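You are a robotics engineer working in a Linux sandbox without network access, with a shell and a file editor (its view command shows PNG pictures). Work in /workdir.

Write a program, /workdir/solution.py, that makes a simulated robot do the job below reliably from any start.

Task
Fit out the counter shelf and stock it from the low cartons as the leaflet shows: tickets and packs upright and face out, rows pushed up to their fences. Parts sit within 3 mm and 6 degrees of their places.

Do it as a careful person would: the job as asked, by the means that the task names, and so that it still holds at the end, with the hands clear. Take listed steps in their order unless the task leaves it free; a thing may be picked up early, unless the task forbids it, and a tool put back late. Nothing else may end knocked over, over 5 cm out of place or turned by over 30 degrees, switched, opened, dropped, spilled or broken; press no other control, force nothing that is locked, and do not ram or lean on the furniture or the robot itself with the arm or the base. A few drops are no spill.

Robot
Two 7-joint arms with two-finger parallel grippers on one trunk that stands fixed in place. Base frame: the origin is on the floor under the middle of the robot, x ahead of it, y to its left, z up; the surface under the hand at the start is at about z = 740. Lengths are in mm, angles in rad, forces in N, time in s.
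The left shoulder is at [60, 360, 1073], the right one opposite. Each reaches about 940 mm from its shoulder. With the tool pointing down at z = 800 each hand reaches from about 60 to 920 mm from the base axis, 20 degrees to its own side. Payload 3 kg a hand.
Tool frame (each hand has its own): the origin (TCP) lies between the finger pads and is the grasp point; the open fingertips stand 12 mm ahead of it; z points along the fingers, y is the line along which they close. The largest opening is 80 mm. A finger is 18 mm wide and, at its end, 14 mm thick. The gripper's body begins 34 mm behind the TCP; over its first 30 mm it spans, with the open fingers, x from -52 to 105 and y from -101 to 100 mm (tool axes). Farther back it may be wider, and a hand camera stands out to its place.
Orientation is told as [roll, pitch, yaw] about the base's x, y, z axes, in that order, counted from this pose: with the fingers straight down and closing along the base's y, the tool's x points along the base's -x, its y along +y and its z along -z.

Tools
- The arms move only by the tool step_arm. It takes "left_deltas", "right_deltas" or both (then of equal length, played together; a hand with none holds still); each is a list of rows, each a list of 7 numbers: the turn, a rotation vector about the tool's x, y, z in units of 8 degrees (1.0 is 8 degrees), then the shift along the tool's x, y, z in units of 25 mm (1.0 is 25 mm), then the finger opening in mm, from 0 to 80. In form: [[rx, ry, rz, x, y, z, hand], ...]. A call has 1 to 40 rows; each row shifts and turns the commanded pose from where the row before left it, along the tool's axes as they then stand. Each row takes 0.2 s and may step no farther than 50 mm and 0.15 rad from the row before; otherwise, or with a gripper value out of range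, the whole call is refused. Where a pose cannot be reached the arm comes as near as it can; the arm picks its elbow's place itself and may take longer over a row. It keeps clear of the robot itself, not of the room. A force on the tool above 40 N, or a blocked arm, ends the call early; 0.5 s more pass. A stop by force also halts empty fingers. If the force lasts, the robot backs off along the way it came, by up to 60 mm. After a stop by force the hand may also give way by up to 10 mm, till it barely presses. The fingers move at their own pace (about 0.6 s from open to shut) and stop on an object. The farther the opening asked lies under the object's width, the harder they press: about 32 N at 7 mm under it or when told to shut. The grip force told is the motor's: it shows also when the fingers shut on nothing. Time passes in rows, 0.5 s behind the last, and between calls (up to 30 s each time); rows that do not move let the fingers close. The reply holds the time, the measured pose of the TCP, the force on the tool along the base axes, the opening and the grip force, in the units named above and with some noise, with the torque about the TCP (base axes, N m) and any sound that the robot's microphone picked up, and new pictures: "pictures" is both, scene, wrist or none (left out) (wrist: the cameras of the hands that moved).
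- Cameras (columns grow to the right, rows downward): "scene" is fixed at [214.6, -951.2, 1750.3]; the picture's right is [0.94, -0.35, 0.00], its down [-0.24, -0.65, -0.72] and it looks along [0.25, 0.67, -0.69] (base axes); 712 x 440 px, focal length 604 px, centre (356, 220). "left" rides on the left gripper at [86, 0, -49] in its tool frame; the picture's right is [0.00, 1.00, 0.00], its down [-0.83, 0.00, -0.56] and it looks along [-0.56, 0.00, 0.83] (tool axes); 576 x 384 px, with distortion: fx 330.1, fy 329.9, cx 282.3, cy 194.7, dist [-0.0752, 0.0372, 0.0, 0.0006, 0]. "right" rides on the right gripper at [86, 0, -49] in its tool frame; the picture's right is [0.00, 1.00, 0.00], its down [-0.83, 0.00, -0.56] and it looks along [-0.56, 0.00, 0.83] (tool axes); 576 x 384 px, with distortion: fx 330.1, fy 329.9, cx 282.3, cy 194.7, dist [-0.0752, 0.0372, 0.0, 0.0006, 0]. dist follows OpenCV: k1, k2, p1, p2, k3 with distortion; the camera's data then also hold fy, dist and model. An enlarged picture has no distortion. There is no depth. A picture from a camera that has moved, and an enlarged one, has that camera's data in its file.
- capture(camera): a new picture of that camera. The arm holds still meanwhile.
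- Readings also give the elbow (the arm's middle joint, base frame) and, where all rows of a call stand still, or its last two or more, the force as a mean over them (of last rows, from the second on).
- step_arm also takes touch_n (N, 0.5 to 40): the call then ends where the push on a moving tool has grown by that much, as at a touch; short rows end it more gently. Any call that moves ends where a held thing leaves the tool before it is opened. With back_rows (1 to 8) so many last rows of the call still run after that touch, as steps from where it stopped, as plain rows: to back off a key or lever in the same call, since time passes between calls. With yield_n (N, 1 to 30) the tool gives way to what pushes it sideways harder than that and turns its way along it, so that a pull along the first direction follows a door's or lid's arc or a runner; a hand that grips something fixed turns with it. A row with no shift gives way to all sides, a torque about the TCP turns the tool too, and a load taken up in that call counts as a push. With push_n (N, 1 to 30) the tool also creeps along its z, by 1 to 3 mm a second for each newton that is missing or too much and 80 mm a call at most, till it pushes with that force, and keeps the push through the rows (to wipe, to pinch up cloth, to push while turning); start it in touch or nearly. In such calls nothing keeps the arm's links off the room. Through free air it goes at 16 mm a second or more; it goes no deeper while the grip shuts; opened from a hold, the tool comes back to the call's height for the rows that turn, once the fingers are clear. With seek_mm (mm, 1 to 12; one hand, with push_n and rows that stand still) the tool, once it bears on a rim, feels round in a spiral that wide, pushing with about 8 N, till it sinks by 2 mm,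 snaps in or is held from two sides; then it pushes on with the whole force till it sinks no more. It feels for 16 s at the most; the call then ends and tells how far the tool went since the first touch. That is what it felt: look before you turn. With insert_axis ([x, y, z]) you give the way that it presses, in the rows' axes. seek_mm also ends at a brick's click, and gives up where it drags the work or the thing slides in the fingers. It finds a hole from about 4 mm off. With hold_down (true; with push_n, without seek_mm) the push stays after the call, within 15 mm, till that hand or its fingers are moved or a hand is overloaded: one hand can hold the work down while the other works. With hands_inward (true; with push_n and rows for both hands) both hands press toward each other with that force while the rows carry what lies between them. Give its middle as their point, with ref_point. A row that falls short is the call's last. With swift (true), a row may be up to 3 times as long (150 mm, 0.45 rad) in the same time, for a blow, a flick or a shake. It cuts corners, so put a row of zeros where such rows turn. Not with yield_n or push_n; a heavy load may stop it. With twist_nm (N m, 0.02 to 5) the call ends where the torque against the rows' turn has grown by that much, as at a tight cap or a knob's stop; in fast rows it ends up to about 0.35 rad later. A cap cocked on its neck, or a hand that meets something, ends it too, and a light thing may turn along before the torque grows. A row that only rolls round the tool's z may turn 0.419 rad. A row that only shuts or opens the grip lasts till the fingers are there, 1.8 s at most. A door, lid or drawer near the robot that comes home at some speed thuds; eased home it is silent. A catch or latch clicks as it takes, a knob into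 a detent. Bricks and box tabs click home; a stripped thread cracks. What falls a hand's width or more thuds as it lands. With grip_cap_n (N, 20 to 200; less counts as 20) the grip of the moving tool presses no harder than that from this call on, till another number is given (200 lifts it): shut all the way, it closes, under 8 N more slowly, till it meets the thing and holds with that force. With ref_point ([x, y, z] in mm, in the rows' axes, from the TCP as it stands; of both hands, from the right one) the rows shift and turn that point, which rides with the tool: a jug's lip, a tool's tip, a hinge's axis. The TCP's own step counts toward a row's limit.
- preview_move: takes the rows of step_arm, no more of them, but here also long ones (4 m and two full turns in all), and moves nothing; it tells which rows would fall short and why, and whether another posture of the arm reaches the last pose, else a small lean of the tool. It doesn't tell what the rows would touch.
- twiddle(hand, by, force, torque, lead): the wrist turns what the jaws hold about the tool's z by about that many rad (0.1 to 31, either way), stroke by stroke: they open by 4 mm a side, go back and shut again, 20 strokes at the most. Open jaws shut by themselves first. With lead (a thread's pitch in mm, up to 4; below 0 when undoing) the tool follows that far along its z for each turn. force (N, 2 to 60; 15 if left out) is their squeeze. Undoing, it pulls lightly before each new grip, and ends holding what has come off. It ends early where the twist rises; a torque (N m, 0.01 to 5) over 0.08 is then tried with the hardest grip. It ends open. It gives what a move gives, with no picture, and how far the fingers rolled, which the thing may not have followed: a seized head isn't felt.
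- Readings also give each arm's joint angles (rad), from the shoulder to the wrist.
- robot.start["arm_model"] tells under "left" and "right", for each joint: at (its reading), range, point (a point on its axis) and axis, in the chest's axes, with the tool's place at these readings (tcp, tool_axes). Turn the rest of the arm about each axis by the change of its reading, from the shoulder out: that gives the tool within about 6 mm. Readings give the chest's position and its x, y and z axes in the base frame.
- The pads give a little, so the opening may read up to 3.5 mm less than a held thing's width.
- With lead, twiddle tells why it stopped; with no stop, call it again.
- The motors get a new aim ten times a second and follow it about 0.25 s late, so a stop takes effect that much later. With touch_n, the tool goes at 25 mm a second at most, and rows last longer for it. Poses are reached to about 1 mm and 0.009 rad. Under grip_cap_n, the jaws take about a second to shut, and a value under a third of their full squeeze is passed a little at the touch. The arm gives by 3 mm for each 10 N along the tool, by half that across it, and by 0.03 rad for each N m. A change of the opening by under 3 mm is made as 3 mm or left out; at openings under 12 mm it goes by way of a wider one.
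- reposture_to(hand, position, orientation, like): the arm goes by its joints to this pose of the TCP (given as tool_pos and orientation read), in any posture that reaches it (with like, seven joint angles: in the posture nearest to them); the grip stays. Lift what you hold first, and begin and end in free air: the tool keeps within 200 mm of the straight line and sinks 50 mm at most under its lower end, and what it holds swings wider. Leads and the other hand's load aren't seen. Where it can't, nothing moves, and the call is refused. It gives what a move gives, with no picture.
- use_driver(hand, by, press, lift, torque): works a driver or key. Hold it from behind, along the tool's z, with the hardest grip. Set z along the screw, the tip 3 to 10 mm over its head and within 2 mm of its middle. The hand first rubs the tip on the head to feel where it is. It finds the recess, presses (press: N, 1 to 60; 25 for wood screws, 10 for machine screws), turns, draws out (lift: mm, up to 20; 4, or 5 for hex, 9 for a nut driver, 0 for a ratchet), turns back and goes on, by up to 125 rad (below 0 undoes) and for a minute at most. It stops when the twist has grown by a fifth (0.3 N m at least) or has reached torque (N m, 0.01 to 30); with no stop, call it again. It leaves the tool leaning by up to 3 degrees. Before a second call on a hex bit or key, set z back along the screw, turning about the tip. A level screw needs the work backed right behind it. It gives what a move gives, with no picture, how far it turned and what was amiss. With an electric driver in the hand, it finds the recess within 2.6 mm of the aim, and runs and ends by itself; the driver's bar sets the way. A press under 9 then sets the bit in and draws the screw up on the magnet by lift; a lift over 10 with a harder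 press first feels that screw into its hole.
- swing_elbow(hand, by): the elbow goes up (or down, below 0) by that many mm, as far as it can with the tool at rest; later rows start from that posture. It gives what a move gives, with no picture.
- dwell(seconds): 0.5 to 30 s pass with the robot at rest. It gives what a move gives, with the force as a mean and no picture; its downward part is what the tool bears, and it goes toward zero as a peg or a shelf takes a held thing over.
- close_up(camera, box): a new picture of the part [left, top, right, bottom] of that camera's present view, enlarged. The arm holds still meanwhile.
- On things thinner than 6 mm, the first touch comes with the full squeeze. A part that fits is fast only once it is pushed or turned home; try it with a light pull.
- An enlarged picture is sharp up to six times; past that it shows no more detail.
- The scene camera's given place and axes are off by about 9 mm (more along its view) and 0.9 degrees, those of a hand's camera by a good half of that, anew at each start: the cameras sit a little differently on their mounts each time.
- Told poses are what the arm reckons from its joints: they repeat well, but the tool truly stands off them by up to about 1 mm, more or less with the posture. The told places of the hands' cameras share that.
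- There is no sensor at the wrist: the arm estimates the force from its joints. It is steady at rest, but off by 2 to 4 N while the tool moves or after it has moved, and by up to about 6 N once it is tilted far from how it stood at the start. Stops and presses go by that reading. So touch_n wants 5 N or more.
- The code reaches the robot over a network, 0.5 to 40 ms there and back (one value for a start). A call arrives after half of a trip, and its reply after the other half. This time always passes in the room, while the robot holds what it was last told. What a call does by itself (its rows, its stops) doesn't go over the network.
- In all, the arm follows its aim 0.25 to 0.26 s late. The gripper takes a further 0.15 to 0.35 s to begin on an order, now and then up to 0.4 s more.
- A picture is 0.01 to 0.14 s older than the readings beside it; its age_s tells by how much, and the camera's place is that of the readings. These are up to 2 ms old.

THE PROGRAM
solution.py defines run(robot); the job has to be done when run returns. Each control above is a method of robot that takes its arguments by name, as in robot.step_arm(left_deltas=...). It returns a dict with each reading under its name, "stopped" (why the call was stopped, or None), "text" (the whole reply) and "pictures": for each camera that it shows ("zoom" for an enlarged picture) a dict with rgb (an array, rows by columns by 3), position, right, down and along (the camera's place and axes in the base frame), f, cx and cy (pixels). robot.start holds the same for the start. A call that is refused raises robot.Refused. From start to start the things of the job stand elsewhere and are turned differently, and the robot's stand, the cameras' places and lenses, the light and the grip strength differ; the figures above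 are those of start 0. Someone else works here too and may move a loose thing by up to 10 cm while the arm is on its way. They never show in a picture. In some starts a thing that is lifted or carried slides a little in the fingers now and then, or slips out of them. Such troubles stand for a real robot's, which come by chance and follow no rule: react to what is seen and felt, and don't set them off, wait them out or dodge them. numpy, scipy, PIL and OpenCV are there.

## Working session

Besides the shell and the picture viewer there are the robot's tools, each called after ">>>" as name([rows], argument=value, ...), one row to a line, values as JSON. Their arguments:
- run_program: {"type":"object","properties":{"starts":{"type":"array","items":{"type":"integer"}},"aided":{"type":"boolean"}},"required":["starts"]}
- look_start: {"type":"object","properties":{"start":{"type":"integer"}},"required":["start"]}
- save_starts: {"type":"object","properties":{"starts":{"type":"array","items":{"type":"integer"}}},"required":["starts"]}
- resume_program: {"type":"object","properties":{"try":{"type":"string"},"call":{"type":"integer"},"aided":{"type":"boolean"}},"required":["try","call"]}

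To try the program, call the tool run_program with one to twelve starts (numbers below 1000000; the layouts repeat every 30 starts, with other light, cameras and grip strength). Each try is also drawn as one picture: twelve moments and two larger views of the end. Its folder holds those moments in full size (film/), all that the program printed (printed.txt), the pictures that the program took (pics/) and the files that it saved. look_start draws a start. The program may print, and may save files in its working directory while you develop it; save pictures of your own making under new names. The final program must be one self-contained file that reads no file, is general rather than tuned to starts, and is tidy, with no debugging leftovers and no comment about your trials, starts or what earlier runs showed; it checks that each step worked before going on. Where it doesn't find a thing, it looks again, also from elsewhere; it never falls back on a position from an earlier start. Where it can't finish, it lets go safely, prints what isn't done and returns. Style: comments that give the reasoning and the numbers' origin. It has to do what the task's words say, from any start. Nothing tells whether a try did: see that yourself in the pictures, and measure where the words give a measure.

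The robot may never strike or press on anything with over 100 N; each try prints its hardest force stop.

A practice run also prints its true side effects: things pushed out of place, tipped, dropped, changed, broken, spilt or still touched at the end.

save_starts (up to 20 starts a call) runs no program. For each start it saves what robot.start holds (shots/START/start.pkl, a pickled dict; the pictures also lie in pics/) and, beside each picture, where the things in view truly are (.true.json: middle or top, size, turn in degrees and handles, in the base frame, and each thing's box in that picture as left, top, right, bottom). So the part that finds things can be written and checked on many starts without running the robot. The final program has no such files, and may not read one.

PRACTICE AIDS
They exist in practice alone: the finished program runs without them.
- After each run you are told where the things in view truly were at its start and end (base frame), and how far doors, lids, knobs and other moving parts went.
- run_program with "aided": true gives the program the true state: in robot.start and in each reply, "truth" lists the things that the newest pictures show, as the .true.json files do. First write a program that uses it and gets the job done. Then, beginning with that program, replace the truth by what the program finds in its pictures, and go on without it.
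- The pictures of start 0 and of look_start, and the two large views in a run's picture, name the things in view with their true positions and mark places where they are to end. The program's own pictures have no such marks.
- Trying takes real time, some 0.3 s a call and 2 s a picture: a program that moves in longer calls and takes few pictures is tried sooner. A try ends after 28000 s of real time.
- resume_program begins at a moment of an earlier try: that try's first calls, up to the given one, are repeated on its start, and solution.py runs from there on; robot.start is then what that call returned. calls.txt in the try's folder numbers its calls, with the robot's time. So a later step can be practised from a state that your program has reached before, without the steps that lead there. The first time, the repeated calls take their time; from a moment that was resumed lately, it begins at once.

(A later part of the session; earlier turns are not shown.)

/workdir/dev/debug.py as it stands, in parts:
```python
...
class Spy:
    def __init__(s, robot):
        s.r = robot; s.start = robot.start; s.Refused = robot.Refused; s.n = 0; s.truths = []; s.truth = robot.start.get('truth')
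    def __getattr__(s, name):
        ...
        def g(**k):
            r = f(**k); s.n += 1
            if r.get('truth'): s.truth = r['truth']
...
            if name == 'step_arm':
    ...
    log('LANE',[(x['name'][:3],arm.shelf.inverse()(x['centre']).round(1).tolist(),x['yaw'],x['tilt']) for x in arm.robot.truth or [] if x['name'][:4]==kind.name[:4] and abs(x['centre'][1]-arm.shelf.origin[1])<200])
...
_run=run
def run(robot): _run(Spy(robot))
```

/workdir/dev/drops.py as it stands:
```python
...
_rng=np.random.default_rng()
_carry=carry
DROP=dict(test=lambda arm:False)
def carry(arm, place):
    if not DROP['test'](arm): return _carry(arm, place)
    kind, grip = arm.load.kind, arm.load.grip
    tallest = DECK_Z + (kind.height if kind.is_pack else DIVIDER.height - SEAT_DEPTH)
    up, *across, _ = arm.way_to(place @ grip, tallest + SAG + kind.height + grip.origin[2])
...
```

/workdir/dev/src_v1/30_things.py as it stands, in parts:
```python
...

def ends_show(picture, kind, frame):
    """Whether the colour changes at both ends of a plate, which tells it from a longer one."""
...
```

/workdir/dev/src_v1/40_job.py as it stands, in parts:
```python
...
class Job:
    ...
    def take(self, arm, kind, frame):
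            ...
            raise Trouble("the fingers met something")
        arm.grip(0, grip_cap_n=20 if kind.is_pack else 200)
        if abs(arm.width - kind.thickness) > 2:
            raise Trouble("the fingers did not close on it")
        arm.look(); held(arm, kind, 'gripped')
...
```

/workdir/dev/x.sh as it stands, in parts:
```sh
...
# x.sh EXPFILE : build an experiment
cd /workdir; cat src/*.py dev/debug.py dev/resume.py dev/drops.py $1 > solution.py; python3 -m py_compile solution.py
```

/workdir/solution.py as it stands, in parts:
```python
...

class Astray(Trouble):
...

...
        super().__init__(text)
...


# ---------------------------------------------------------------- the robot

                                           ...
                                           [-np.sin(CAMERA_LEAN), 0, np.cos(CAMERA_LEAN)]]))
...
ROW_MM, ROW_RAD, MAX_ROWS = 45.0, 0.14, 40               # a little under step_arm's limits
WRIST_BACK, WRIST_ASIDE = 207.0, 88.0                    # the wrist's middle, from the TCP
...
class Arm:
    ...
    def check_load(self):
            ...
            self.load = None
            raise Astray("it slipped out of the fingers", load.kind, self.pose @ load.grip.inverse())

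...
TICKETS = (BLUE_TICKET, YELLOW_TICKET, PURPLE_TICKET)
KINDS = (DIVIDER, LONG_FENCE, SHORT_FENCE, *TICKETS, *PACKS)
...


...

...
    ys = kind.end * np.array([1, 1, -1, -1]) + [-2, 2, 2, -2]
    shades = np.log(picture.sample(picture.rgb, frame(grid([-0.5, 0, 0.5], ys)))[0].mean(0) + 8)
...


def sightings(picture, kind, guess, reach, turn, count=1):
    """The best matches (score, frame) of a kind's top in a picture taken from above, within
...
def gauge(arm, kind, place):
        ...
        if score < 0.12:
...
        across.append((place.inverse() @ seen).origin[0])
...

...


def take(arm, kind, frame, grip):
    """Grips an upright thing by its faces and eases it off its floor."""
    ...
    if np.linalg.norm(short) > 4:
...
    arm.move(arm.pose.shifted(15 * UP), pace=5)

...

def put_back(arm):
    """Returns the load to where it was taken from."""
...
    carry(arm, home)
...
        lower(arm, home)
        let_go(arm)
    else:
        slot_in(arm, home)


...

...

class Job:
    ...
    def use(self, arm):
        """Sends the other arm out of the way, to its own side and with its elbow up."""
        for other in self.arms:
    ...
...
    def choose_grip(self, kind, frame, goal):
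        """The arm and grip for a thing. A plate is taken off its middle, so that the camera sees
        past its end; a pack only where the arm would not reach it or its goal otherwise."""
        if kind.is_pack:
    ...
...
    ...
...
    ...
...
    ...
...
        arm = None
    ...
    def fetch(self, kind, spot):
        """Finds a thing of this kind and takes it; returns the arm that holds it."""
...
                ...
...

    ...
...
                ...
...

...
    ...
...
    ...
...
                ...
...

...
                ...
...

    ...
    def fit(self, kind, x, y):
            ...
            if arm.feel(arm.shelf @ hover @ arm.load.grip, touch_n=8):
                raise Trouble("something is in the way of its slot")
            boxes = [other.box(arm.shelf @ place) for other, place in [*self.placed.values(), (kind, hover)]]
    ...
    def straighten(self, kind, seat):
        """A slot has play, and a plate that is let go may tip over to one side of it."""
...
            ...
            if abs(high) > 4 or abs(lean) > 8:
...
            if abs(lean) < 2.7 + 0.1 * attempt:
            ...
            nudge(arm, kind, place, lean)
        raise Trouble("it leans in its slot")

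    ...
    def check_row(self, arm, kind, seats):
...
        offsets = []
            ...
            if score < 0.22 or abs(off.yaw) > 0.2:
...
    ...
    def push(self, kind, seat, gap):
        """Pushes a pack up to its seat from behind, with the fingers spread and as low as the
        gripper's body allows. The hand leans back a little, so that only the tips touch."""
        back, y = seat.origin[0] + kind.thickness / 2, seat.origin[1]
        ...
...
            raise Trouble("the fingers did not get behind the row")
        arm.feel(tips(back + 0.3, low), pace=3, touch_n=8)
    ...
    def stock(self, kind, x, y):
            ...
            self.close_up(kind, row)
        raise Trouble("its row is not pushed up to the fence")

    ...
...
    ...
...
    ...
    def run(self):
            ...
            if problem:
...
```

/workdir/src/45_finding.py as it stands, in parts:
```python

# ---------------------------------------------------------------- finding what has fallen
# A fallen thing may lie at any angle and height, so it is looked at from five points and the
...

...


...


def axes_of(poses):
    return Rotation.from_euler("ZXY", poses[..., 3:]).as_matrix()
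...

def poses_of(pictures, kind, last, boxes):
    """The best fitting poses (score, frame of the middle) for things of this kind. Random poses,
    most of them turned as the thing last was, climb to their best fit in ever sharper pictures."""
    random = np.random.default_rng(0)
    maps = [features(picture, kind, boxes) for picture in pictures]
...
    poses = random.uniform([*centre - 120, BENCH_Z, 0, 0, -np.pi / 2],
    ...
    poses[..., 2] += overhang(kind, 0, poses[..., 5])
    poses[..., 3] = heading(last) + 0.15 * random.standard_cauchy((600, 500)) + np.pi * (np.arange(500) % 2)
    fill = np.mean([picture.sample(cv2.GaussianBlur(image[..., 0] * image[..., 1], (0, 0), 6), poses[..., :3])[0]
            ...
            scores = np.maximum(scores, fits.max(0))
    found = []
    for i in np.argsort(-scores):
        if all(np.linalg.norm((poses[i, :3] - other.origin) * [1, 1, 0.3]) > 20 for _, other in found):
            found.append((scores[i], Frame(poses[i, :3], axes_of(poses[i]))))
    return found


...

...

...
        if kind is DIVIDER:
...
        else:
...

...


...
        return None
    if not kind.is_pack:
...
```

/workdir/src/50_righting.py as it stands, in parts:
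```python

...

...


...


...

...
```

```bash
cd /workdir && cp -r src /tmp/src_bak && cat > /tmp/e.py <<'EOF'
exec(open('/workdir/dev/ed.py').read()); F='src/45_finding.py'
cut(B,'class Astray','# ------------------------------------------------------------'+'---- the robot','''class Astray(Trouble):
    """A thing of this kind has left the hand or its place; the frame is where it last was."""

    def __init__(self, text, kind, frame):
        super().__init__(text)
        self.kind, self.frame = kind, frame


''')
sub(B,'(self.pose @ load.grip.inverse()).origin)','load.kind, self.pose @ load.grip.inverse())')
sub(B,"ROW_MM, ROW_RAD,","TIP = 12.0                                               # the fingertips, ahead of the TCP\nROW_MM, ROW_RAD,")
cut(T,'def ends_show','def sightings','''def whole_plate(picture, kind, frame):
    """Whether the colour stops at both sides of a plate's top, which tells it from the edge of a
    lying plate, and at its ends, which tells it from a longer one."""
    xs, ys = np.array([-7, 0, 7]), kind.end * np.linspace(-0.9, 0.9, 24)
    left, middle, right = likeness(picture.sample(picture.rgb, frame(grid(xs, ys)))[0], kind.colours[0])
    ys = kind.end * np.array([1, 1, -1, -1]) + [-2, 2, 2, -2]
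    shades = np.log(picture.sample(picture.rgb, frame(grid([-0.5, 0, 0.5], ys)))[0].mean(0) + 8)
    ends = np.sum(np.linalg.norm(shades[::2] - shades[1::2], axis=1) > 0.2)
    return (ends >= (1 if kind is LONG_FENCE else 2)
            and np.sort(middle)[2] > 0.4 * np.median(middle)
            and max(np.median(left), np.median(right)) < 0.7 * np.median(middle))


''')
sub(T,"ends_show(picture, kind, frame)","whole_plate(picture, kind, frame)")
sub(T,"KINDS = (DIVIDER, LONG_FENCE, SHORT_FENCE, *TICKETS, *PACKS)\n",'''KINDS = (DIVIDER, LONG_FENCE, SHORT_FENCE, *TICKETS, *PACKS)
CARTON = Kind("carton", 320, 160, 32, ((170, 125, 75), bar(160, 80)))
''')
sub(H,'raise Astray("it does not stand in its slot", place.origin)','raise Astray("it does not stand in its slot", kind, place)')
sub(H,'raise Trouble("the fingers did not get round it")','raise Astray("the fingers did not get round it", kind, frame)')
sub(H,'raise Trouble("the fingers did not close on it")','raise Astray("the fingers did not close on it", kind, frame)')
cut(H,'def put_back',None,'''def put_back(arm):
    """Returns the load to where it was taken from."""
    home = arm.load.home
    carry(arm, home)
    if arm.load.kind.is_pack:
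        lower(arm, home)
        let_go(arm)
    else:
        slot_in(arm, home)
''')
cut(F,'    found = []\n    for i in np.argsort(-scores)',None,'''    found = []
    for i in np.argsort(-scores):
        if all(np.linalg.norm((poses[i, :3] - other.origin) * [1, 1, 0.3]) > 20 for _, other in found):
            found.append((scores[i], Frame(poses[i, :3], axes_of(poses[i]))))
    return found


def right_way(pictures, kind, middle, last):
    """A plate's outline fits four ways. Its top is told by a divider's rounded corners, a fence's
    white stripe or a ticket's print; for the rest, a plate that falls does not spin round."""
    maps = [features(picture, kind, ())[..., 0] for picture in pictures]
    end, top = kind.length / 2 - 2, kind.height / 2 - 2

    def colour(way, ys, z):
        return np.mean([picture.sample(image, way(grid([0], ys, z)))[0] for picture, image in zip(pictures, maps)])

    def odds(way):
        along = np.linspace(-0.8, 0.8, 20) * end
        if kind is DIVIDER:
            marks = -colour(way, [-end, end], top)
        elif kind in TICKETS:
            plain = colour(way, along, 2 - top)
            printed = plain - colour(way, along, 0)
            marks = plain - colour(way, along, top - 10) + (0.15 - printed) * np.sign(way.axes[2, 0])
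        else:
            marks = colour(way, along, top)
        log('way', way.axes[:, 1].round(1), way.axes[:, 2].round(1), round(marks, 2))
        return marks + way.axes[:, 1] @ last.axes[:, 1] + 3 * way.axes[2, 2] ** 3

    return max((middle @ Frame.at(yaw=yaw, pitch=pitch) for yaw in (0, np.pi) for pitch in (0, np.pi)), key=odds)


def locate(arm, kind, last, boxes):
    """The frame of a thing that lies near where it last was, and is none of these boxes; or None."""
    pictures = [arm.look_down(np.array([*last.origin[:2] + shift, VIEWS_Z])) for shift in VIEWS]
    found = poses_of(pictures, kind, last, boxes)
    located(arm, kind, last, boxes, found)
    score, middle = found[0]
    if score < (0.4 if kind.is_pack else 0.22):
        return None
    if not kind.is_pack:
        middle = right_way(pictures, kind, middle, last)
    return middle @ Frame([0, 0, kind.height / 2])
''')
sub(F,"def poses_of(pictures, kind, yaw, boxes)","def poses_of(pictures, kind, last, boxes)")
sub(F,"centre = pictures[0].eye[:2]","centre = last.origin[:2]")
sub(F,"= yaw + 0.15","= heading(last) + 0.15")
sub(F,"near this yaw, climb to their best fit while the pictures are blurred less and less","turned as the thing last was, climb to their best fit in ever sharper pictures")
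sub(F,"def axes_of(",'''def heading(frame):
    """The yaw that a thing would have if it were stood up about its long axis."""
    return np.arctan2(-frame.axes[0, 1], frame.axes[1, 1])


def lean_of(frame):
    """How far a thing has tipped backward about its long axis."""
    return np.arctan2(-frame.axes[2, 0], frame.axes[2, 2])


def axes_of(''')
open('src/50_righting.py','w').write('''

# ---------------------------------------------------------------- standing it up again

# What the gripper shows from below, in the tool's frame: x from and to, y from and to, z, and
# whether the part moves with the fingers. These are the pads, their flanks, the body and the camera.
UNDERSIDE = ((-9, 9, 0, 14, TIP, 1), (-9, 9, 0, 27, -12, 1), (-18, 18, 0, 101, -35, 0), (-52, 106, 0, 20, -44, 0))
HANDS_APART = 53.0         # two grippers that cross on one thing clear each other at this distance


def covered(points, boxes):
    """Whether any of the points is in or under one of the boxes."""
    return hidden(points[0] + 1e5 * UP, points, boxes).any()


def collides(pose, opening, boxes):
    points = np.vstack([grid(np.linspace(x0, x1, 24), np.linspace(y0, y1, 18) + moves * opening / 2, z)
                        for x0, x1, y0, y1, z, moves in UNDERSIDE]).reshape(-1, 3)
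    return covered(pose(np.vstack([points, points * [1, -1, 1]])), boxes)


def press(arm, kind, point, yaw):
    """Sets the fingertips, spread along a thing, on this point of it; returns their height."""
    pose = min((hand(*point + TIP * UP, yaw + turn) for turn in (0, np.pi)),
               key=lambda pose: abs(arm.angles(pose)[2] + 0.5 * arm.side))
    arm.opening = 0.25 * kind.length
    arm.move(*arm.way_to(pose.at_height(CLEAR_Z - 30)))
    if arm.feel(pose.shifted(12 * UP), touch_n=7) or not arm.feel(pose.shifted(-14 * UP), pace=2, touch_n=5):
        raise Trouble("the fingertips did not come down on it")
    return arm.pose.origin[2] - TIP


def drag(arm, *poses):
    """Takes the thing along under the fingertips, whose rubber holds better than any floor."""
    stopped = arm.feel(*poses, pace=3, push_n=5)
    arm.move(arm.pose.shifted(20 * UP), pace=4)
    if stopped:
        raise Trouble("it could not be dragged")


def tip_up(arm, kind, frame):
    """Stands a leaning pack up by drawing its highest edge round the edge that it stands on."""
    lean = lean_of(frame)
    if lean < 0:
        frame, lean = frame @ HALF_TURN, -lean
    wide, tall = kind.thickness - 2 * PACK_ROUNDING, kind.height - 2 * PACK_ROUNDING
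    span, balance = np.hypot(wide, tall), np.arctan2(wide, tall)
    high = press(arm, kind, frame([-wide / 2, 0, -PACK_ROUNDING]) + PACK_ROUNDING * UP, heading(frame))
    # Pictures make a steep lean look less than it is; then the height of that edge tells it better.
    felt = balance + np.arccos(min((high - CARTON_Z - 2 * PACK_ROUNDING + 1) / span, 1))
    log('TIP', np.degrees(lean), np.degrees(felt), high)
    lean = np.clip(felt, lean, lean + 0.3)

    def edge(angle):
        back = span * np.sin(angle - balance) + 2 * PACK_ROUNDING * angle
        return Frame.at(yaw=heading(frame))([back, 0, span * np.cos(angle - balance)])

    drag(arm, *(arm.pose.shifted(edge(angle) - edge(lean)) for angle in np.linspace(lean, 0, 16)))


def roll_up(arm, kind, frame):
    """Stands a lying pack up on its foot. The tallest does not fit between the fingers, so one
    fingertip hooks under the top while the other bears on the face near the foot."""
    floor = press(arm, kind, frame([0, 0, -kind.height / 2]) + kind.thickness / 2 * UP, heading(frame)) - kind.thickness
    foot = Frame.at(*frame([0, 0, -kind.height])[:2], floor, np.arctan2(*frame.axes[1::-1, 2]))
    camera = -arm.side * np.sign(foot.axes[0, 0]) * np.pi / 2
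    hook, rise = 6.5, kind.thickness - 6.5      # the hooking tip's height, and the other's above it
    spread = min(80, np.hypot(kind.height - 9.5, rise))

    def holding(angle, opening):
        # The hand turns with the pack, but by 0.9 rad at most, or its body would meet the floor.
        edge = Frame([PACK_ROUNDING, 0, PACK_ROUNDING])
        pack = foot @ edge @ Frame.at(-PACK_ROUNDING * angle, pitch=-angle) @ edge.inverse()
        tilt = max(np.arcsin(rise / opening), angle - 0.9)
        return pack @ Frame.at(kind.height, 0, hook, pitch=tilt) @ hand(-opening / 2, 0, TIP, camera)

    last, beyond = holding(0, spread), 8 * foot.axes[:, 0]
    arm.move(arm.pose.shifted(30 * UP))
    arm.opening = spread
    arm.move(*arm.way_to(last.shifted(beyond + 50 * UP)))
    arm.reply = arm.robot.swing_elbow(hand=arm.name, by=-90)     # keeps the wrist off its stop
    if arm.feel(last.shifted(beyond + 3 * UP), last.shifted(3 * UP), touch_n=8):
        if np.linalg.norm(arm.pose.origin - last.origin) > 7:
            raise Trouble("the fingers did not get round it")
    arm.move(last.shifted(-2 * UP), pace=2)
    for degrees in range(0, 86, 5):
        arm.opening = spread * np.interp(degrees, [50, 75], [1, 0.75])
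        pose = holding(np.radians(degrees), arm.opening)
        ease = np.clip(0.25 * (arm.force[2] - 10), -1.5, 3)      # about 10 N keep the foot from sliding
        arm.move((arm.pose @ last.inverse() @ pose).shifted(ease * UP))
        last = pose
    arm.move(arm.pose.shifted(8 * UP), arm.pose.shifted(25 * UP - 3 * beyond), pace=5)


def pull_up(arm, kind, frame, home, boxes):
    """Takes a leaning plate: the open fingers straddle its top, swing it upright and close.
    Returns False if there is no room for that."""
    lean, opening = lean_of(frame), 22
    foot = Frame.at(*frame([0, 0, -kind.height]), heading(frame))

    def straddling(angle, along):
        top = foot @ Frame([kind.height * np.sin(angle), 0, kind.height * np.cos(angle)])
        return top @ grip_on(arm, kind, along).at_height(np.interp(abs(angle), [0, 0.8], [-8, 4]))

    for along in sorted(np.linspace(-1, 1, 11) * (kind.length / 2 - 2), key=abs):
        way = [straddling(angle, along) for angle in np.linspace(lean, 0, 8)]
        if arm.reaches(way[0]) and not any(collides(pose, opening, boxes) for pose in way):
            break
    else:
        return False
    arm.opening = opening
    arm.move(*arm.way_to(way[0].shifted(45 * UP)))
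    arm.feel(way[0], pace=4, touch_n=6)
    if arm.pose.origin[2] > way[0].origin[2] + 5:
        raise Trouble("the fingers did not get round it")
    arm.feel(*way[1:], pace=3, touch_n=8)
    close_on(arm, Load(kind, grip_on(arm, kind, along).at_height(-8), kind.thickness, home), 200)
    return True


def edge_grip(arm, kind, frame, boxes):
    """A grip on a lying plate's top and foot that clears the boxes, in the plate's frame; or None."""
    upper = np.sign(frame.axes[2, 0])
    for along in (28, 45, 60, 10, -5):
        grip = (Frame.at(0, arm.side * along, -kind.height / 2, pitch=upper * np.pi / 2)
                @ hand(0, 0, TIP - kind.thickness / 2 + 0.3, -arm.side * np.pi / 2))
        on_it = max(along, HANDS_APART - along) < kind.length / 2 - 8
        if on_it and arm.reaches(frame @ grip) and not collides(frame @ grip, kind.height + 8, boxes):
            return grip
    return None


def take_flat(arm, kind, frame, grip, home):
    """Takes a lying plate by its edges, after a touch has told its height exactly."""
    face = frame([0, 0, -kind.height / 2]) + kind.thickness / 2 * UP
    slope = 9 * abs(frame.axes[2, 2] / frame.axes[2, 0])         # a fingertip's side meets it first
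    frame = frame.shifted((press(arm, kind, face, heading(frame)) - slope - face[2]) * UP)
    arm.move(arm.pose.shifted(70 * UP))
    arm.opening = kind.height + 8
    arm.move(*arm.way_to((frame @ grip).shifted(60 * UP), 0))
    arm.feel((frame @ grip).shifted(8 * UP), touch_n=7) or arm.feel(frame @ grip, pace=2, touch_n=6)
    if np.linalg.norm(arm.pose.origin - (frame @ grip).origin) > 2.5:
        raise Trouble("the fingers did not get round it")
    close_on(arm, Load(kind, grip, kind.height, frame), 20)


def hand_over(giver, taker, home):
    """Passes a plate that is held by its edges to the other hand, which takes it by its faces.
    Each hand leans by 45 degrees, so that neither wrist is strained."""
    kind, grip = giver.load.kind, giver.load.grip
    upper = np.sign(grip.origin[0])
    meet = Frame.at(430, 0, 1000, roll=giver.side * np.pi / 4) @ Frame.at(yaw=upper * giver.side * np.pi / 2)
    hold = grip_on(taker, kind, HANDS_APART - giver.side * grip.origin[1])
    giver.move(*giver.way_to(meet @ grip), pace=CARRY_PACE)
    taker.opening = 24
    taker.move(meet @ hold @ Frame([30, 0, -130]), meet @ hold @ Frame([0, 0, -50]))
    try:
        if taker.feel(meet @ hold, touch_n=6):
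            raise Trouble("the other hand did not get round it")
        close_on(taker, Load(kind, hold, kind.thickness, home), 200)
        giver.load = None
    finally:
        empty = giver if taker.load else taker
        empty.grip(empty.width + 12)
        empty.move(empty.pose @ Frame([0, 0, -40]), empty.pose @ Frame([40, 0, -130]))
''')
sub(H,'''def take(arm, kind, frame, grip):''','''def close_on(arm, load, force):
    """Shuts the fingers and checks by their opening that they hold the load."""
    arm.grip(0, grip_cap_n=force)
    if abs(arm.width - load.width) > 2:
        raise Astray("the fingers did not close on it", load.kind, arm.pose @ load.grip.inverse())
    arm.load = load


def take(arm, kind, frame, grip):''')
cut(H,"    arm.grip(0, grip_cap_n=20 if","    arm.move(arm.pose.shifted(15","    close_on(arm, Load(kind, grip.shifted(short[2] * UP), kind.thickness, frame), 20 if kind.is_pack else 200)\n")
EOF
python3 /tmp/e.py
cat > src/60_job.py <<'EOF'


# ---------------------------------------------------------------- the job

FENCE_X = -2.1             # midway between the front rail and the deck
RACK_X = -122.0            # about where the rack's middle is, from the shelf
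ATTEMPTS = 5

# A lavender pack is so tall that fingers cannot push it low enough: it would tip. So it is set
# down leaning back by this much, which makes room for the front finger, and rocks upright against
# the row as the fingers leave.
LEAN = np.radians(13)

# The leaflet's steps in their order: what goes where, in the shelf's frame.
STEPS = [*((DIVIDER, DECK_DEPTH / 2, y) for y in GROOVES),
         *((kind, FENCE_X, y) for kind, y in zip((LONG_FENCE, SHORT_FENCE, LONG_FENCE), LANES)),
         *((kind, HOLDER_X, y) for kind, y in zip(TICKETS, LANES)),
         *((kind, (i + 0.5) * kind.thickness, y)
           for kind, y, count in zip(PACKS, LANES, (3, 3, 4)) for i in range(count))]

# A thing that was seen to stand. Only the best sightings of a kind are sure; the others are
# kept in case one of those proves wrong.
Thing = namedtuple("Thing", "kind frame sure")


class Job:
    def __init__(self, robot):
        self.robot = robot
        self.arms = [Arm(robot, "left"), Arm(robot, "right")]
        self.shelf = Frame.at(500, 40, DECK_Z)
        self.active, self.parked = None, set()
        self.standing = []       # things that wait to be taken
        self.placed = {}         # seat: the kind there, and its frame in the shelf's
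        self.strays = []         # things that fell: their kind, and where they last were
        self.homes = {}          # kind: where the last one was taken from

    # ---- sharing the room between the arms

    def use(self, arm):
        """Sends the other arm out of the way, to its own side and with its elbow up."""
        for other in self.arms:
            if other is not arm and other not in self.parked:
                other.move(*other.way_to(hand(400, other.side * 620, 1050, -other.side * 0.8), 950))
                other.take_posture(ELBOW_UP)
                self.parked.add(other)
        self.parked.discard(arm)
        self.active = arm
        return arm

    def nearest(self, *places):
        return min(self.arms, key=lambda arm: max(map(arm.stretch, places)))

    def worker(self, place):
        """The nearer arm, unless the place is too close under its shoulder."""
        return min(self.arms, key=lambda arm: max(arm.stretch(place), REACH * (arm.stretch(place) < NEAR)))

    def choose_grip(self, kind, frame, goal):
        """The arm and grip for a thing. A plate is taken off its middle, so that the camera sees
        past its end; a pack only where the arm would not reach it or its goal otherwise."""
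        if kind.is_pack:
            first = self.nearest(goal if self.between_cartons(frame) else frame)
            alongs = np.array([0, 0.25, -0.25]) * kind.length
        else:
            first, alongs = self.nearest(frame, goal), [max(0, kind.length / 2 - 60)]

        def drawbacks(way):
            arm, grip = way
            return not arm.reaches(frame @ grip), arm is not first, not arm.reaches(goal @ grip)

        return min(((arm, grip_on(arm, kind, along)) for along in alongs for arm in self.arms),
                   key=drawbacks)

    # ---- finding things

    def between_cartons(self, frame):
        return abs(self.shelf.inverse()(frame.origin)[1]) < SHELF_HALF

    def on_shelf(self, frame):
        return self.between_cartons(frame) and self.shelf.inverse()(frame.origin)[0] > -40

    def missing(self, kind):
        return sum(other is kind and (x, y) not in self.placed for other, x, y in STEPS)

    def boxes(self):
        """Boxes round all loose things whose places are known."""
        return [*(kind.box(frame) for kind, frame, sure in self.standing if sure),
                *(kind.box(self.shelf @ seat) for kind, seat in self.placed.values())]

    def forget(self, kind, frame):
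        """Drops all sightings within a thing's outline."""
        room = (kind.thickness / 2 + 12, kind.length / 2)
        self.standing = [thing for thing in self.standing
                         if np.any(abs(frame.inverse()(thing.frame.origin)[:2]) > room)]

    def survey(self, packs, shift):
        """Notes roughly where all packs or all plates stand, from high above the cartons or the rack."""
        found = {kind: [] for kind in KINDS if kind.is_pack == packs and self.missing(kind)}
        for x, y in ((40, 370), (40, -350)) if packs else ((-135, 0),):
            middle = self.shelf @ Frame([x + shift[0], y + shift[1], 0])
            arm = self.use(self.nearest(middle))
            picture = arm.look_down(middle.at_height(1150 if packs else 1100).origin,
                                    0 if packs else arm.side * np.pi / 2)
            for kind in found:
                if packs:
                    seen = sightings(picture, kind, middle.at_height(CARTON_Z + kind.height), (290, 130), 0.45, 4)
                    seen = [sighting for sighting in seen if genuine(picture, kind, *sighting)]
                else:
                    seen = sightings(picture, kind, middle.at_height(RACK_Z + kind.height), (110, 230), 0.15, 5)
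                    seen = [sighting for sighting in seen if sighting[0] > 0.55 * seen[0][0]]
                found[kind] += [(score, frame) for score, frame in seen
                                if not (self.between_cartons if packs else self.on_shelf)(frame)]
        self.standing = [thing for thing in self.standing if thing.kind.is_pack and self.between_cartons(thing.frame)]
        for kind, seen in found.items():
            for rank, (_, frame) in enumerate(sorted(seen, key=lambda sighting: -sighting[0])):
                self.standing.append(Thing(kind, frame, rank < self.missing(kind)))

    def pick(self, kind, frame, goal):
        """Measures the thing that was seen here and takes it; returns the arm, or None if it is gone."""
        arm = None
        while frame:
            chosen, grip = self.choose_grip(kind, frame, goal)
            if chosen is arm:
                self.forget(kind, frame)
                self.homes[kind] = frame
                take(arm, kind, frame, grip)
                return arm
            arm = self.use(chosen)
            frame = inspect(arm, kind, frame)
        return None

    def fetch(self, kind, spot):
        """Finds a thing of this kind and takes it; returns the arm that holds it."""
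        goal, gone = self.shelf @ spot, []

        def order(thing):
            # The front of a lane is the easiest to reach, so it gets the packs from farthest away.
            if kind.is_pack:
                return not thing.sure, not self.on_shelf(thing.frame), -self.nearest(thing.frame).stretch(goal)
            return not thing.sure, abs(thing.frame.origin[1] - goal.origin[1]) * (self.missing(kind) > 1)

        for shift in (None, (0, 0), (-70, 70), (70, -70)):
            if shift:
                self.survey(kind.is_pack, shift)
            for thing in sorted((thing for thing in self.standing if thing.kind is kind), key=order):
                self.standing.remove(thing)
                arm = self.pick(kind, thing.frame, goal)
                if arm:
                    return arm
                gone.append(thing.frame)
        raise Astray("it was not found", kind, (gone or [self.homes.get(kind, self.shelf @ Frame([RACK_X, 0, 0]))])[0])

    # ---- things that fell

    def search(self, kind, last):
        """The frame of a stray thing, looked for where it last was and then all round there."""
        for shift in ((0, 0), (150, 0), (0, 170), (0, -170), (-150, 0)):
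            near = last.shifted([*shift, 0])
            for _ in range(2):
                frame = locate(self.use(self.worker(near)), kind, near, self.boxes())
                if not frame:
                    break
                middle = frame([0, 0, -kind.height / 2])
                if np.linalg.norm((middle - near.origin)[:2]) < 70:
                    return frame
                near = Frame(middle, last.axes)
        raise Trouble("it is lost")

    def set_aside(self, thing):
        """Moves a pack out of its carton onto the rack, which is empty by now."""
        self.standing.remove(thing)
        arm = self.pick(thing.kind, thing.frame, thing.frame)
        if arm:
            spots = [arm.shelf @ Frame.at(RACK_X, arm.side * y, thing.kind.height - SEAT_DEPTH, arm.side * np.pi / 2)
                     for y in range(150, -151, -60)]
            stand(arm, min(spots, key=lambda spot: (covered(spot([[0, 0, -40]]), self.boxes()),
                                                    not arm.reaches(spot @ arm.load.grip))), 0)
            self.standing.append(Thing(thing.kind, min(spots, key=lambda spot: np.linalg.norm(spot.origin - arm.pose.origin)), True))

    def right_pack(self, kind, frame, tries):
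        """One move toward standing a pack up."""
        arm, middle = self.active, frame @ Frame([0, 0, -kind.height / 2])
        if abs(lean_of(frame)) < 0.9 and tries < 3:
            return tip_up(arm, kind, frame)
        # Rolling it up takes the whole carton: the pack's foot has to lie in the middle of it.
        guess = Frame.at(*middle.origin[:2], BENCH_Z + CARTON.height, np.pi / 2)
        picture = arm.look_down(middle.at_height(1150).origin)
        score, carton = sightings(picture, CARTON, guess, (60, 150), 0.45)[0]
        log('CARTON', score, carton.origin, np.degrees(carton.yaw))
        others = [thing for thing in self.standing
                  if thing.sure and np.all(abs(carton.inverse()(thing.frame.origin)[:2]) < (80, 170))]
        for thing in others:
            self.set_aside(thing)
        way = carton.axes[:, 1] * np.sign(carton.axes[:, 1] @ frame.axes[:, 2])
        shift = (carton.origin + (kind.height / 2 + 8) * way - middle.origin) * [1, 1, 0]
        if others:
            return
        if score > 0.15 and np.linalg.norm(shift) > 12:
            press(arm, kind, middle.origin + kind.thickness / 2 * UP, heading(frame))
            turn = Frame.at(yaw=wrap(carton.yaw + np.pi / 2 - heading(frame), np.pi))
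            drag(arm, Frame(arm.pose.origin + shift, turn.axes @ arm.pose.axes))
        else:
            roll_up(arm, kind, frame)
            self.use(None)

    def right_plate(self, kind, frame):
        """One move toward standing a plate in the rack again; returns where to look for it next."""
        arm, home = self.active, self.homes.get(kind)
        boxes = [*self.boxes(), (self.shelf @ Frame([61, 0, -20]), (95, SHELF_HALF, 14))]
        flat = abs(lean_of(frame)) > 1.1
        ways = [frame] if kind in TICKETS else [frame, frame @ HALF_TURN]
        for way in ways * flat:
            grip = edge_grip(arm, kind, way, boxes)
            if grip:
                other = self.arms[arm is self.arms[0]]
                take_flat(arm, kind, way, grip, home)
                self.parked.clear()
                hand_over(arm, other, home)
                put_back(self.use(other))
                return home
        if not flat and pull_up(arm, kind, frame, home, boxes):
            put_back(arm)
            return home
        # No room for the fingers: it is dragged to the nearest place where there is.
        face = frame(grid([0], np.linspace(-0.5, 0.5, 20) * kind.length)[0]
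                     + np.linspace(0, -kind.height, 12)[:, None, None] * UP).reshape(-1, 3)
        for shift in sorted(grid(range(-60, 61, 15), range(-80, 81, 40)).reshape(-1, 3), key=np.linalg.norm)[1:]:
            if (self.shelf.inverse()(face + shift)[:, 0].min() > RACK_X - 70
                    and not covered(face + shift, self.boxes())
                    and any(edge_grip(arm, kind, way.shifted(0.8 * shift), boxes) for way in ways)):
                press(arm, kind, face.mean(0), heading(frame))
                drag(arm, arm.pose.shifted(shift))
                return frame.shifted(shift)
        raise Trouble("there is no room to take it")

    def recover(self):
        """Stands up all stray things, so that they can be taken as before."""
        for tries in range(10):
            if not self.strays:
                return
            kind, last = self.strays[-1]
            frame = self.search(kind, last)
            middle = frame @ Frame([0, 0, -kind.height / 2])
            self.strays[-1] = kind, middle
            upright = abs(lean_of(frame)) < 0.17 and (kind.is_pack or not self.on_shelf(frame))
            seen = upright and inspect(self.active, kind, Frame.at(*frame.origin, heading(frame)), (10, 15))
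            if seen:
                if kind.is_pack:
                    floors = np.array([CARTON_Z, DECK_Z - SEAT_DEPTH, DECK_Z] if self.between_cartons(seen) else [CARTON_Z])
                    seen = seen.at_height(min(floors + kind.height, key=lambda z: abs(z - 2 - seen.origin[2])))
                else:
                    seen = seen.shifted(gauge(self.active, kind, seen)[1] * UP)
                self.standing.insert(0, Thing(kind, seen, True))
                self.strays.pop()
            elif kind.is_pack:
                self.right_pack(kind, frame, tries)
            else:
                self.strays[-1] = kind, self.right_plate(kind, frame)
        raise Trouble("it could not be stood up again")

    # ---- dividers, fences and tickets

    def fit(self, kind, x, y):
        seat = Frame([x, y, kind.height - SEAT_DEPTH])
        if (x, y) not in self.placed:
            arm = self.fetch(kind, seat)
            if kind is DIVIDER:
                seat = seat @ Frame.at(yaw=arm.side * np.pi / 2)
            if kind in TICKETS:
                # Tickets stand near the bench's edge; they leave it before they are lifted high.
                inward = max(0, RACK_X - self.shelf.inverse()(arm.pose.origin)[0])
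                arm.move(arm.pose.shifted(SAG * UP), arm.pose.shifted([inward, 0, SAG]), pace=CARRY_PACE)
            # A divider ends at the back wall, so it comes down past the wall a little in front of it.
            hover = seat.shifted([-6.0 if kind is DIVIDER else 0, 0, SEAT_DEPTH + SAG])
            carry(arm, arm.shelf @ hover)
            if arm.feel(arm.shelf @ hover @ arm.load.grip, touch_n=8):
                raise Trouble("something is in the way of its slot")
            boxes = [other.box(arm.shelf @ place) for other, place in [*self.placed.values(), (kind, hover)]]
            place = shelf_in(arm.look(), boxes) @ seat
            held(arm, kind, 'carried')
            slot_in(arm, place)
            self.placed[x, y] = kind, seat
        self.straighten(*self.placed[x, y])

    def straighten(self, kind, seat):
        """A slot has play, and a plate that is let go may tip over to one side of it."""
        arm = self.use(self.active or self.nearest(self.shelf @ seat))
        place = arm.shelf @ seat
        for attempt in range(8):
            lean, high = gauge(arm, kind, place)
            if abs(high) > 4 or abs(lean) > 8:
                raise Astray("it does not sit in its slot", kind, place)
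            if abs(lean) < 2.7 + 0.1 * attempt:
                return
            nudge(arm, kind, place, lean)
        raise Trouble("it leans in its slot")

    # ---- packs

    def check_row(self, arm, kind, seats):
        """Checks that packs stand at these seats; returns how far back from its seat the last is."""
        offsets = []
        for i, seat in enumerate(reversed(seats)):
            place = arm.shelf @ seat
            if i % 2 == 0:       # a picture is sure to show two of them
                picture = arm.look_down(place.origin + VIEW_HEIGHT * UP)
            score, seen = sightings(picture, kind, place, (kind.thickness / 3, 8), 0.08)[0]
            off = place.inverse() @ seen
            log('row', arm.robot.n, round(score, 2), off.origin, round(np.degrees(off.yaw), 1))
            if score < 0.22 or abs(off.yaw) > 0.2:
                raise Astray("it does not stand in its row", kind, place)
            offsets.append(off.origin[0])
        lane(arm, kind)
        return offsets[0]

    def push(self, kind, seat, gap):
        """Pushes a pack up to its seat from behind, with the fingers spread and as low as the
        gripper's body allows. The hand leans back a little, so that only the tips touch."""
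        back, y = seat.origin[0] + kind.thickness / 2, seat.origin[1]
        arm = self.use(self.nearest(self.shelf @ seat))
        low, behind = kind.height - 43, back + gap + 4
        lean = 0.06 if arm.excess(arm.shelf @ hand(behind + 11, y, 100, 0, 0.14)) else 0.14

        def tips(x, z):
            return arm.shelf @ hand(x, y, z, 0, lean) @ Frame([-9, 0, -TIP])

        arm.opening = 0.4 * kind.length
        way = [tips(behind, low)]
        if behind > DECK_DEPTH - 24:
            # Too near the back wall for the fingers: they make room while they go down.
            behind = max(behind - 2, DECK_DEPTH - 23)
            way = [tips(behind, kind.height - 16), tips(DECK_DEPTH - 26, min(kind.height - 22, WALL_HEIGHT + 3)),
                   tips(DECK_DEPTH - 28, low)]
        arm.move(*arm.way_to(tips(behind, kind.height + 20)))
        if arm.feel(*way, touch_n=8) and arm.pose.origin[2] > way[-1].origin[2] + 6:
            raise Trouble("the fingers did not get behind the row")
        arm.feel(tips(back + 0.3, low), pace=3, touch_n=8)
        log('pushed', arm.pose.origin - tips(back, low).origin)
        arm.move(arm.pose.shifted([3, 0, 2]), arm.pose.shifted([6, 0, 58]), pace=12)

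    def stock(self, kind, x, y):
        seat = Frame([x, y, kind.height])
        row = sorted(key for key, (other, _) in self.placed.items() if other is kind and key[0] < x)
        if (x, y) not in self.placed:
            slack = self.placed[row[-1]][1].origin[0] - row[-1][0] if row else 0
            spot = seat.shifted([slack + FINGER_GAP if row else 0, 0, 0])
            leant = seat.shifted([0.3 * len(row), 0, 0]) @ leaning(kind, LEAN)
            leans = kind is LAVENDER and bool(row)
            arm = self.fetch(kind, leant.shifted([slack + 3, 0, 0]) if leans else spot)
            if not arm.reaches(self.shelf @ spot @ arm.load.grip) and kind is not LAVENDER:
                # Too far for this arm: the other takes over from the right lane, which is still empty.
                relay = arm.shelf @ Frame([kind.thickness / 2 + 8, LANES[2], kind.height])
                stand(arm, relay, 0)
                self.standing.append(Thing(kind, relay, True))
                arm = self.fetch(kind, spot)
            if leans and not arm.excess(arm.shelf @ leant.shifted([slack + 3, 0, 0]) @ arm.load.grip):
                stand(arm, arm.shelf @ leant, 3, slack)
                self.close_up(kind, [*row, (x, y)])
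            else:
                stand(arm, arm.shelf @ spot.shifted([0 if row else 0.5, 0, 0]), 3 if row else 5)
                self.placed[x, y] = kind, spot
        row.append((x, y))
        for _ in range(3):
            arm = self.use(self.active or self.nearest(self.shelf @ seat))
            gap = self.placed[x, y][1].origin[0] - x + self.check_row(arm, kind, [self.placed[key][1] for key in row])
            if gap < 2 or (kind is LAVENDER and len(row) < 4):
                return
            self.push(kind, seat, gap)
            self.close_up(kind, row)
        raise Trouble("its row is not pushed up to the fence")

    def close_up(self, kind, row):
        self.placed.update({key: (kind, Frame([*key, kind.height])) for key in row})

    # ---- carrying on after trouble

    def free_hands(self):
        """Puts back what a hand holds, and lifts both hands clear."""
        for arm in sorted(self.arms, key=lambda arm: bool(arm.load)):
            if arm.load:
                kind, home = arm.load.kind, arm.load.home
                put_back(self.use(arm))
                self.strays = self.strays or [(kind, home)]
            elif arm not in self.parked:
                arm.opening = max(arm.opening, arm.width + 4 * (arm.opening == 0))
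                arm.feel(arm.pose.at_height(max(arm.pose.origin[2], CLEAR_Z)), pace=12)

    def do(self, kind, x, y):
        """One step of the leaflet, tried again after trouble; returns what went wrong, or None."""
        problem = None
        for _ in range(ATTEMPTS):
            log('=====', kind.name, x, y)
            try:
                if problem:
                    self.free_hands()
                    self.recover()
                return (self.stock if kind.is_pack else self.fit)(kind, x, y)
            except (Trouble, self.robot.Refused) as trouble:
                problem = trouble
                log('TROUBLE', trouble); print(self.robot.n, kind.name, x, y, trouble)
            if str(problem) == "it is lost":
                break
            if isinstance(problem, Astray):
                self.strays = [stray for stray in self.strays if stray[0].is_pack]
                self.strays.append((problem.kind, problem.frame))
                self.placed = {key: (other, seat) for key, (other, seat) in self.placed.items()
                               if np.linalg.norm(self.shelf(seat.origin) - problem.frame.origin) > 8}
        self.strays = []
        return problem

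    def run(self):
        for arm in self.arms:
            calibrate(self.use(arm))
            self.shelf = arm.shelf
        for kind, x, y in STEPS:
            problem = self.do(kind, x, y)
            if problem:
                print(f"Not done: {kind.name} at {x, y}: {problem}")
                self.free_hands()
        self.use(None)


def run(robot):
    Job(robot).run()
EOF
cat > /tmp/e.py <<'EOF'
exec(open('/workdir/dev/ed.py').read())
cut('dev/debug.py','def collect','_run=run','''def located(arm, kind, last, boxes, found):
    n=arm.robot.n; nm=_NAMES.get(kind.name,kind.name.split()[0])
    T={tuple(t['centre']):t for tr in arm.robot.truths[-5:] for t in tr if t['name'].startswith(nm)}
    T=[t for t in T.values() if t['tilt']>8 or all(np.linalg.norm(t['centre']-b[0].origin)>12 for b in boxes)]
    t=min(T,key=lambda t:np.linalg.norm((t['centre']-last.origin)[:2])) if T else None
    if t and t['tilt']<8 and np.linalg.norm((t['centre']-last.origin)[:2])>150: t=None
    _pk.dump(dict(kind=kind.name,last=(last.origin,last.axes),boxes=[(f.origin,f.axes,h) for f,h in boxes],truth=t),open(f'loc{n:04d}.pk','wb'))
    s,f=found[0]; e=Rotation.from_matrix(f.axes).as_euler('ZXY',True)
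    msg=f"  L{n} {s:.2f}/{found[1][0] if found[1:] else 0:.2f} {f.origin.round().astype(int)} {e.round().astype(int)} "+(f"err {(f.origin-t['centre']).round().astype(int)} y{t['yaw']+90:.0f} t{t['tilt']}" if t else '')
    log(msg); print(msg) if abs(wrap(e[2],180))>10 or s<.3 else None
''')
sub('dev/debug.py',"if r.get('truth'): s.truth = r['truth']","if r.get('truth'): s.truth = r['truth']\n            if r.get('pictures'): s.truths = s.truths[-5:]+[r.get('truth') or []]")
sub('dev/debug.py',"s.n = 0;","s.n = 0; s.truths = [];")
open('dev/drops.py','w').write('''# ---- practice drops: the hand tilts and opens during chosen lifts
_rng=np.random.default_rng()
_carry=carry
DROP=dict(test=lambda arm:False)
def carry(arm, place):
    if not DROP['test'](arm): return _carry(arm, place)
    kind, grip = arm.load.kind, arm.load.grip
    tallest = DECK_Z + (kind.height if kind.is_pack else DIVIDER.height - SEAT_DEPTH)
    up, *across, _ = arm.way_to(place @ grip, tallest + SAG + kind.height + grip.origin[2])
    tilt=_rng.choice([-1,1])*_rng.uniform(*DROP.get('tilt',(.03,.2)))
    arm.move(up.shifted(-_rng.uniform(0,20)*UP)@Frame.at(roll=tilt),pace=CARRY_PACE)
    arm.load=None; arm.opening=max(12,arm.width+8); arm.step([[0.]*6]*3)
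    raise Astray("drop",kind,arm.pose@grip.inverse())
''')
open('dev/exp15.py','w').write('''def run(robot):
    job=Job(Spy(robot))
    for arm in job.arms:
        calibrate(job.use(arm)); job.shelf=arm.shelf
    todo=[]
    DROP['test']=lambda arm: bool(todo) and todo.pop()
    for kind,x,y in STEPS[:10]:
        todo[:]=[True]
        p=job.do(kind,x,y)
        if p: print('FAILED',p); break
ATTEMPTS=3
''')
EOF
python3 /tmp/e.py; dev/x.sh dev/exp15.py; python3 -m pyflakes solution.py 2>/dev/null | head
```

```text
(no output)
```

>>> run_program(starts=[66,69,71], aided=true)

```text
start 66: the program crashed; ended at 90 s after 47 calls; force stops 0; side effects: none; picture: runs/043_start66/film.png
truly, at the start (base frame, mm): lane divider middle [363.0, 164.0, 774.0], turned -91.0 degrees; lane divider middle [359.0, -36.0, 774.0], turned -91.0 degrees; lane divider middle [394.0, 163.0, 774.0], turned -91.0 degrees; lane divider middle [390.0, -37.0, 774.0], turned -91.0 degrees; long front fence middle [333.0, 213.0, 767.0], turned -91.0 degrees; blue price ticket middle [296.0, -60.0, 771.0], turned -91.0 degrees; short front fence middle [330.0, 65.0, 767.0], turned -91.0 degrees; yellow price ticket middle [301.0, 190.0, 771.0], turned -91.0 degrees; long front fence middle [327.0, -84.0, 767.0], turned -91.0 degrees; purple price ticket middle [299.0, 65.0, 771.0], turned -91.0 degrees; lavender wipes pack middle [423.0, 395.0, 787.0], turned -88.0 degrees; pocket wipes pack middle [486.0, 396.0, 777.0], turned -91.0 degrees; travel wipes pack middle [549.0, 397.0, 776.0], turned -88.0 degrees; lavender wipes pack middle [612.0, 398.0, 787.0], turned 90.0 degrees; pocket wipes pack middle [674.0, 399.0, 777.0], turned -87.0 degrees; travel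 wipes pack middle [323.0, -278.0, 776.0], turned -93.0 degrees
truly, at the end (base frame, mm): lane divider middle [378.0, 164.0, 776.0], turned -91.0 degrees; lane divider middle [359.0, -36.0, 774.0], turned -91.0 degrees; lane divider middle [396.0, 163.0, 774.0], turned -91.0 degrees; lane divider middle [390.0, -37.0, 774.0], turned -91.0 degrees; long front fence middle [333.0, 214.0, 767.0], turned -91.0 degrees; blue price ticket middle [296.0, -60.0, 771.0], turned -91.0 degrees; short front fence middle [330.0, 65.0, 767.0], turned -91.0 degrees; yellow price ticket middle [301.0, 190.0, 771.0], turned -91.0 degrees; long front fence middle [327.0, -84.0, 767.0], turned -91.0 degrees; purple price ticket middle [299.0, 65.0, 771.0], turned -91.0 degrees; pocket wipes pack middle [674.0, 399.0, 777.0], turned -87.0 degrees; travel wipes pack middle [323.0, -278.0, 776.0], turned -93.0 degrees; lavender wipes pack middle [386.0, -283.0, 787.0], turned -96.0 degrees; pocket wipes pack middle [449.0, -288.0, 777.0], turned 87.0 degrees; travel wipes pack middle [512.0, -292.0, 776.0], turned -95.0 degrees; lavender wipes pack middle [574.0, -297.0, 787.0], turned -92.0 degrees
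36 divider 75.0 204.0 drop
  L47 0.70/0.00 [380 164 784] [-1 -1 40] err [2 0 8] y-1 t35
Traceback (most recent call last):
  File "solution.py", line 1750, in run
    p=job.do(kind,x,y)
  File "solution.py", line 1622, in do
    self.recover()
    ~~~~~~~~~~~~^^
  File "solution.py", line 1484, in recover
    self.strays[-1] = kind, self.right_plate(kind, frame)
                            ~~~~~~~~~~~~~~~~^^^^^^^^^^^^^
  File "solution.py", line 1438, in right_plate
    for way in ways * flat:
               ~~~~~^~~~~~
TypeError: can't multiply sequence by non-int of type 'numpy.bool'

start 69: the program crashed; ended at 87 s after 47 calls; force stops 0; side effects: none; picture: runs/043_start69/film.png
truly, at the start (base frame, mm): lane divider middle [463.0, 157.0, 774.0], turned -90.0 degrees; lane divider middle [462.0, -43.0, 774.0], turned -90.0 degrees; lane divider middle [494.0, 156.0, 774.0], turned -90.0 degrees; lane divider middle [493.0, -44.0, 774.0], turned -90.0 degrees; long front fence middle [432.0, 206.0, 767.0], turned -90.0 degrees; blue price ticket middle [400.0, -68.0, 771.0], turned -90.0 degrees; short front fence middle [432.0, 57.0, 767.0], turned -90.0 degrees; yellow price ticket middle [401.0, 182.0, 771.0], turned -90.0 degrees; long front fence middle [431.0, -92.0, 767.0], turned -90.0 degrees; purple price ticket middle [401.0, 57.0, 771.0], turned -90.0 degrees; lavender wipes pack middle [442.0, 386.0, 787.0], turned -87.0 degrees; pocket wipes pack middle [505.0, 388.0, 777.0], turned -90.0 degrees; travel wipes pack middle [568.0, 390.0, 776.0], turned -87.0 degrees; lavender wipes pack middle [631.0, 392.0, 787.0], turned 91.0 degrees; pocket wipes pack middle [694.0, 394.0, 777.0], turned -86.0 degrees; travel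 wipes pack middle [468.0, -303.0, 776.0], turned -82.0 degrees
truly, at the end (base frame, mm): lane divider middle [463.0, 157.0, 774.0], turned -90.0 degrees; lane divider middle [463.0, -43.0, 774.0], turned -90.0 degrees; lane divider middle [519.0, 157.0, 763.0], turned -90.0 degrees; lane divider middle [494.0, -44.0, 774.0], turned -90.0 degrees; long front fence middle [432.0, 206.0, 767.0], turned -90.0 degrees; blue price ticket middle [400.0, -68.0, 771.0], turned -90.0 degrees; short front fence middle [432.0, 57.0, 767.0], turned -90.0 degrees; yellow price ticket middle [401.0, 182.0, 771.0], turned -90.0 degrees; long front fence middle [431.0, -92.0, 767.0], turned -90.0 degrees; purple price ticket middle [401.0, 57.0, 771.0], turned -90.0 degrees; lavender wipes pack middle [442.0, 386.0, 787.0], turned -87.0 degrees; pocket wipes pack middle [505.0, 388.0, 777.0], turned -90.0 degrees; travel wipes pack middle [568.0, 390.0, 776.0], turned -87.0 degrees; lavender wipes pack middle [631.0, 392.0, 787.0], turned 91.0 degrees; pocket wipes pack middle [694.0, 394.0, 777.0], turned -86.0 degrees; travel wipes pack middle [468.0, -303.0, 776.0], turned -82.0 degrees
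36 divider 75.0 204.0 drop
  L47 0.82/0.00 [520 158 765] [ 0  0 75] err [1 1 2] y0 t77
Traceback (most recent call last):
  File "solution.py", line 1750, in run
    p=job.do(kind,x,y)
  File "solution.py", line 1622, in do
    self.recover()
    ~~~~~~~~~~~~^^
  File "solution.py", line 1484, in recover
    self.strays[-1] = kind, self.right_plate(kind, frame)
                            ~~~~~~~~~~~~~~~~^^^^^^^^^^^^^
  File "solution.py", line 1438, in right_plate
    for way in ways * flat:
               ~~~~~^~~~~~
TypeError: can't multiply sequence by non-int of type 'numpy.bool'

start 71: the program crashed; ended at 88 s after 47 calls; force stops 0; side effects: none; picture: runs/043_start71/film.png
truly, at the start (base frame, mm): lane divider middle [517.0, 237.0, 774.0], turned -93.0 degrees; lane divider middle [507.0, 38.0, 774.0], turned -93.0 degrees; lane divider middle [548.0, 236.0, 774.0], turned -93.0 degrees; lane divider middle [538.0, 36.0, 774.0], turned -93.0 degrees; long front fence middle [489.0, 288.0, 767.0], turned -93.0 degrees; blue price ticket middle [443.0, 16.0, 771.0], turned -93.0 degrees; short front fence middle [481.0, 139.0, 767.0], turned -93.0 degrees; yellow price ticket middle [456.0, 265.0, 771.0], turned -93.0 degrees; long front fence middle [473.0, -10.0, 767.0], turned -93.0 degrees; purple price ticket middle [450.0, 141.0, 771.0], turned -93.0 degrees; lavender wipes pack middle [593.0, 481.0, 787.0], turned -76.0 degrees; pocket wipes pack middle [654.0, 494.0, 777.0], turned -79.0 degrees; travel wipes pack middle [716.0, 508.0, 776.0], turned -76.0 degrees; lavender wipes pack middle [777.0, 522.0, 787.0], turned 102.0 degrees; pocket wipes pack middle [839.0, 535.0, 777.0], turned -75.0 degrees; travel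 wipes pack middle [533.0, -187.0, 776.0], turned -92.0 degrees
truly, at the end (base frame, mm): lane divider middle [500.0, 237.0, 775.0], turned -93.0 degrees; lane divider middle [507.0, 38.0, 774.0], turned -93.0 degrees; lane divider middle [548.0, 236.0, 774.0], turned -93.0 degrees; lane divider middle [538.0, 36.0, 774.0], turned -93.0 degrees; blue price ticket middle [443.0, 16.0, 771.0], turned -93.0 degrees; short front fence middle [480.0, 139.0, 767.0], turned -93.0 degrees; yellow price ticket middle [456.0, 265.0, 771.0], turned -93.0 degrees; long front fence middle [473.0, -10.0, 767.0], turned -93.0 degrees; purple price ticket middle [450.0, 141.0, 771.0], turned -93.0 degrees; lavender wipes pack middle [593.0, 481.0, 787.0], turned -76.0 degrees; lavender wipes pack middle [777.0, 522.0, 787.0], turned 102.0 degrees; pocket wipes pack middle [839.0, 535.0, 777.0], turned -75.0 degrees; travel wipes pack middle [533.0, -187.0, 776.0], turned -92.0 degrees; lavender wipes pack middle [596.0, -190.0, 787.0], turned -95.0 degrees; pocket wipes pack middle [659.0, -194.0, 777.0], turned 88.0 degrees; travel wipes pack middle [722.0, -198.0, 776.0], turned -94.0 degrees
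36 divider 75.0 204.0 drop
  L47 0.59/0.18 [500 238 777] [ -3   0 -40] err [0 1 2] y-3 t41
Traceback (most recent call last):
  File "solution.py", line 1750, in run
    p=job.do(kind,x,y)
  File "solution.py", line 1622, in do
    self.recover()
    ~~~~~~~~~~~~^^
  File "solution.py", line 1484, in recover
    self.strays[-1] = kind, self.right_plate(kind, frame)
                            ~~~~~~~~~~~~~~~~^^^^^^^^^^^^^
  File "solution.py", line 1438, in right_plate
    for way in ways * flat:
               ~~~~~^~~~~~
TypeError: can't multiply sequence by non-int of type 'numpy.bool'
```

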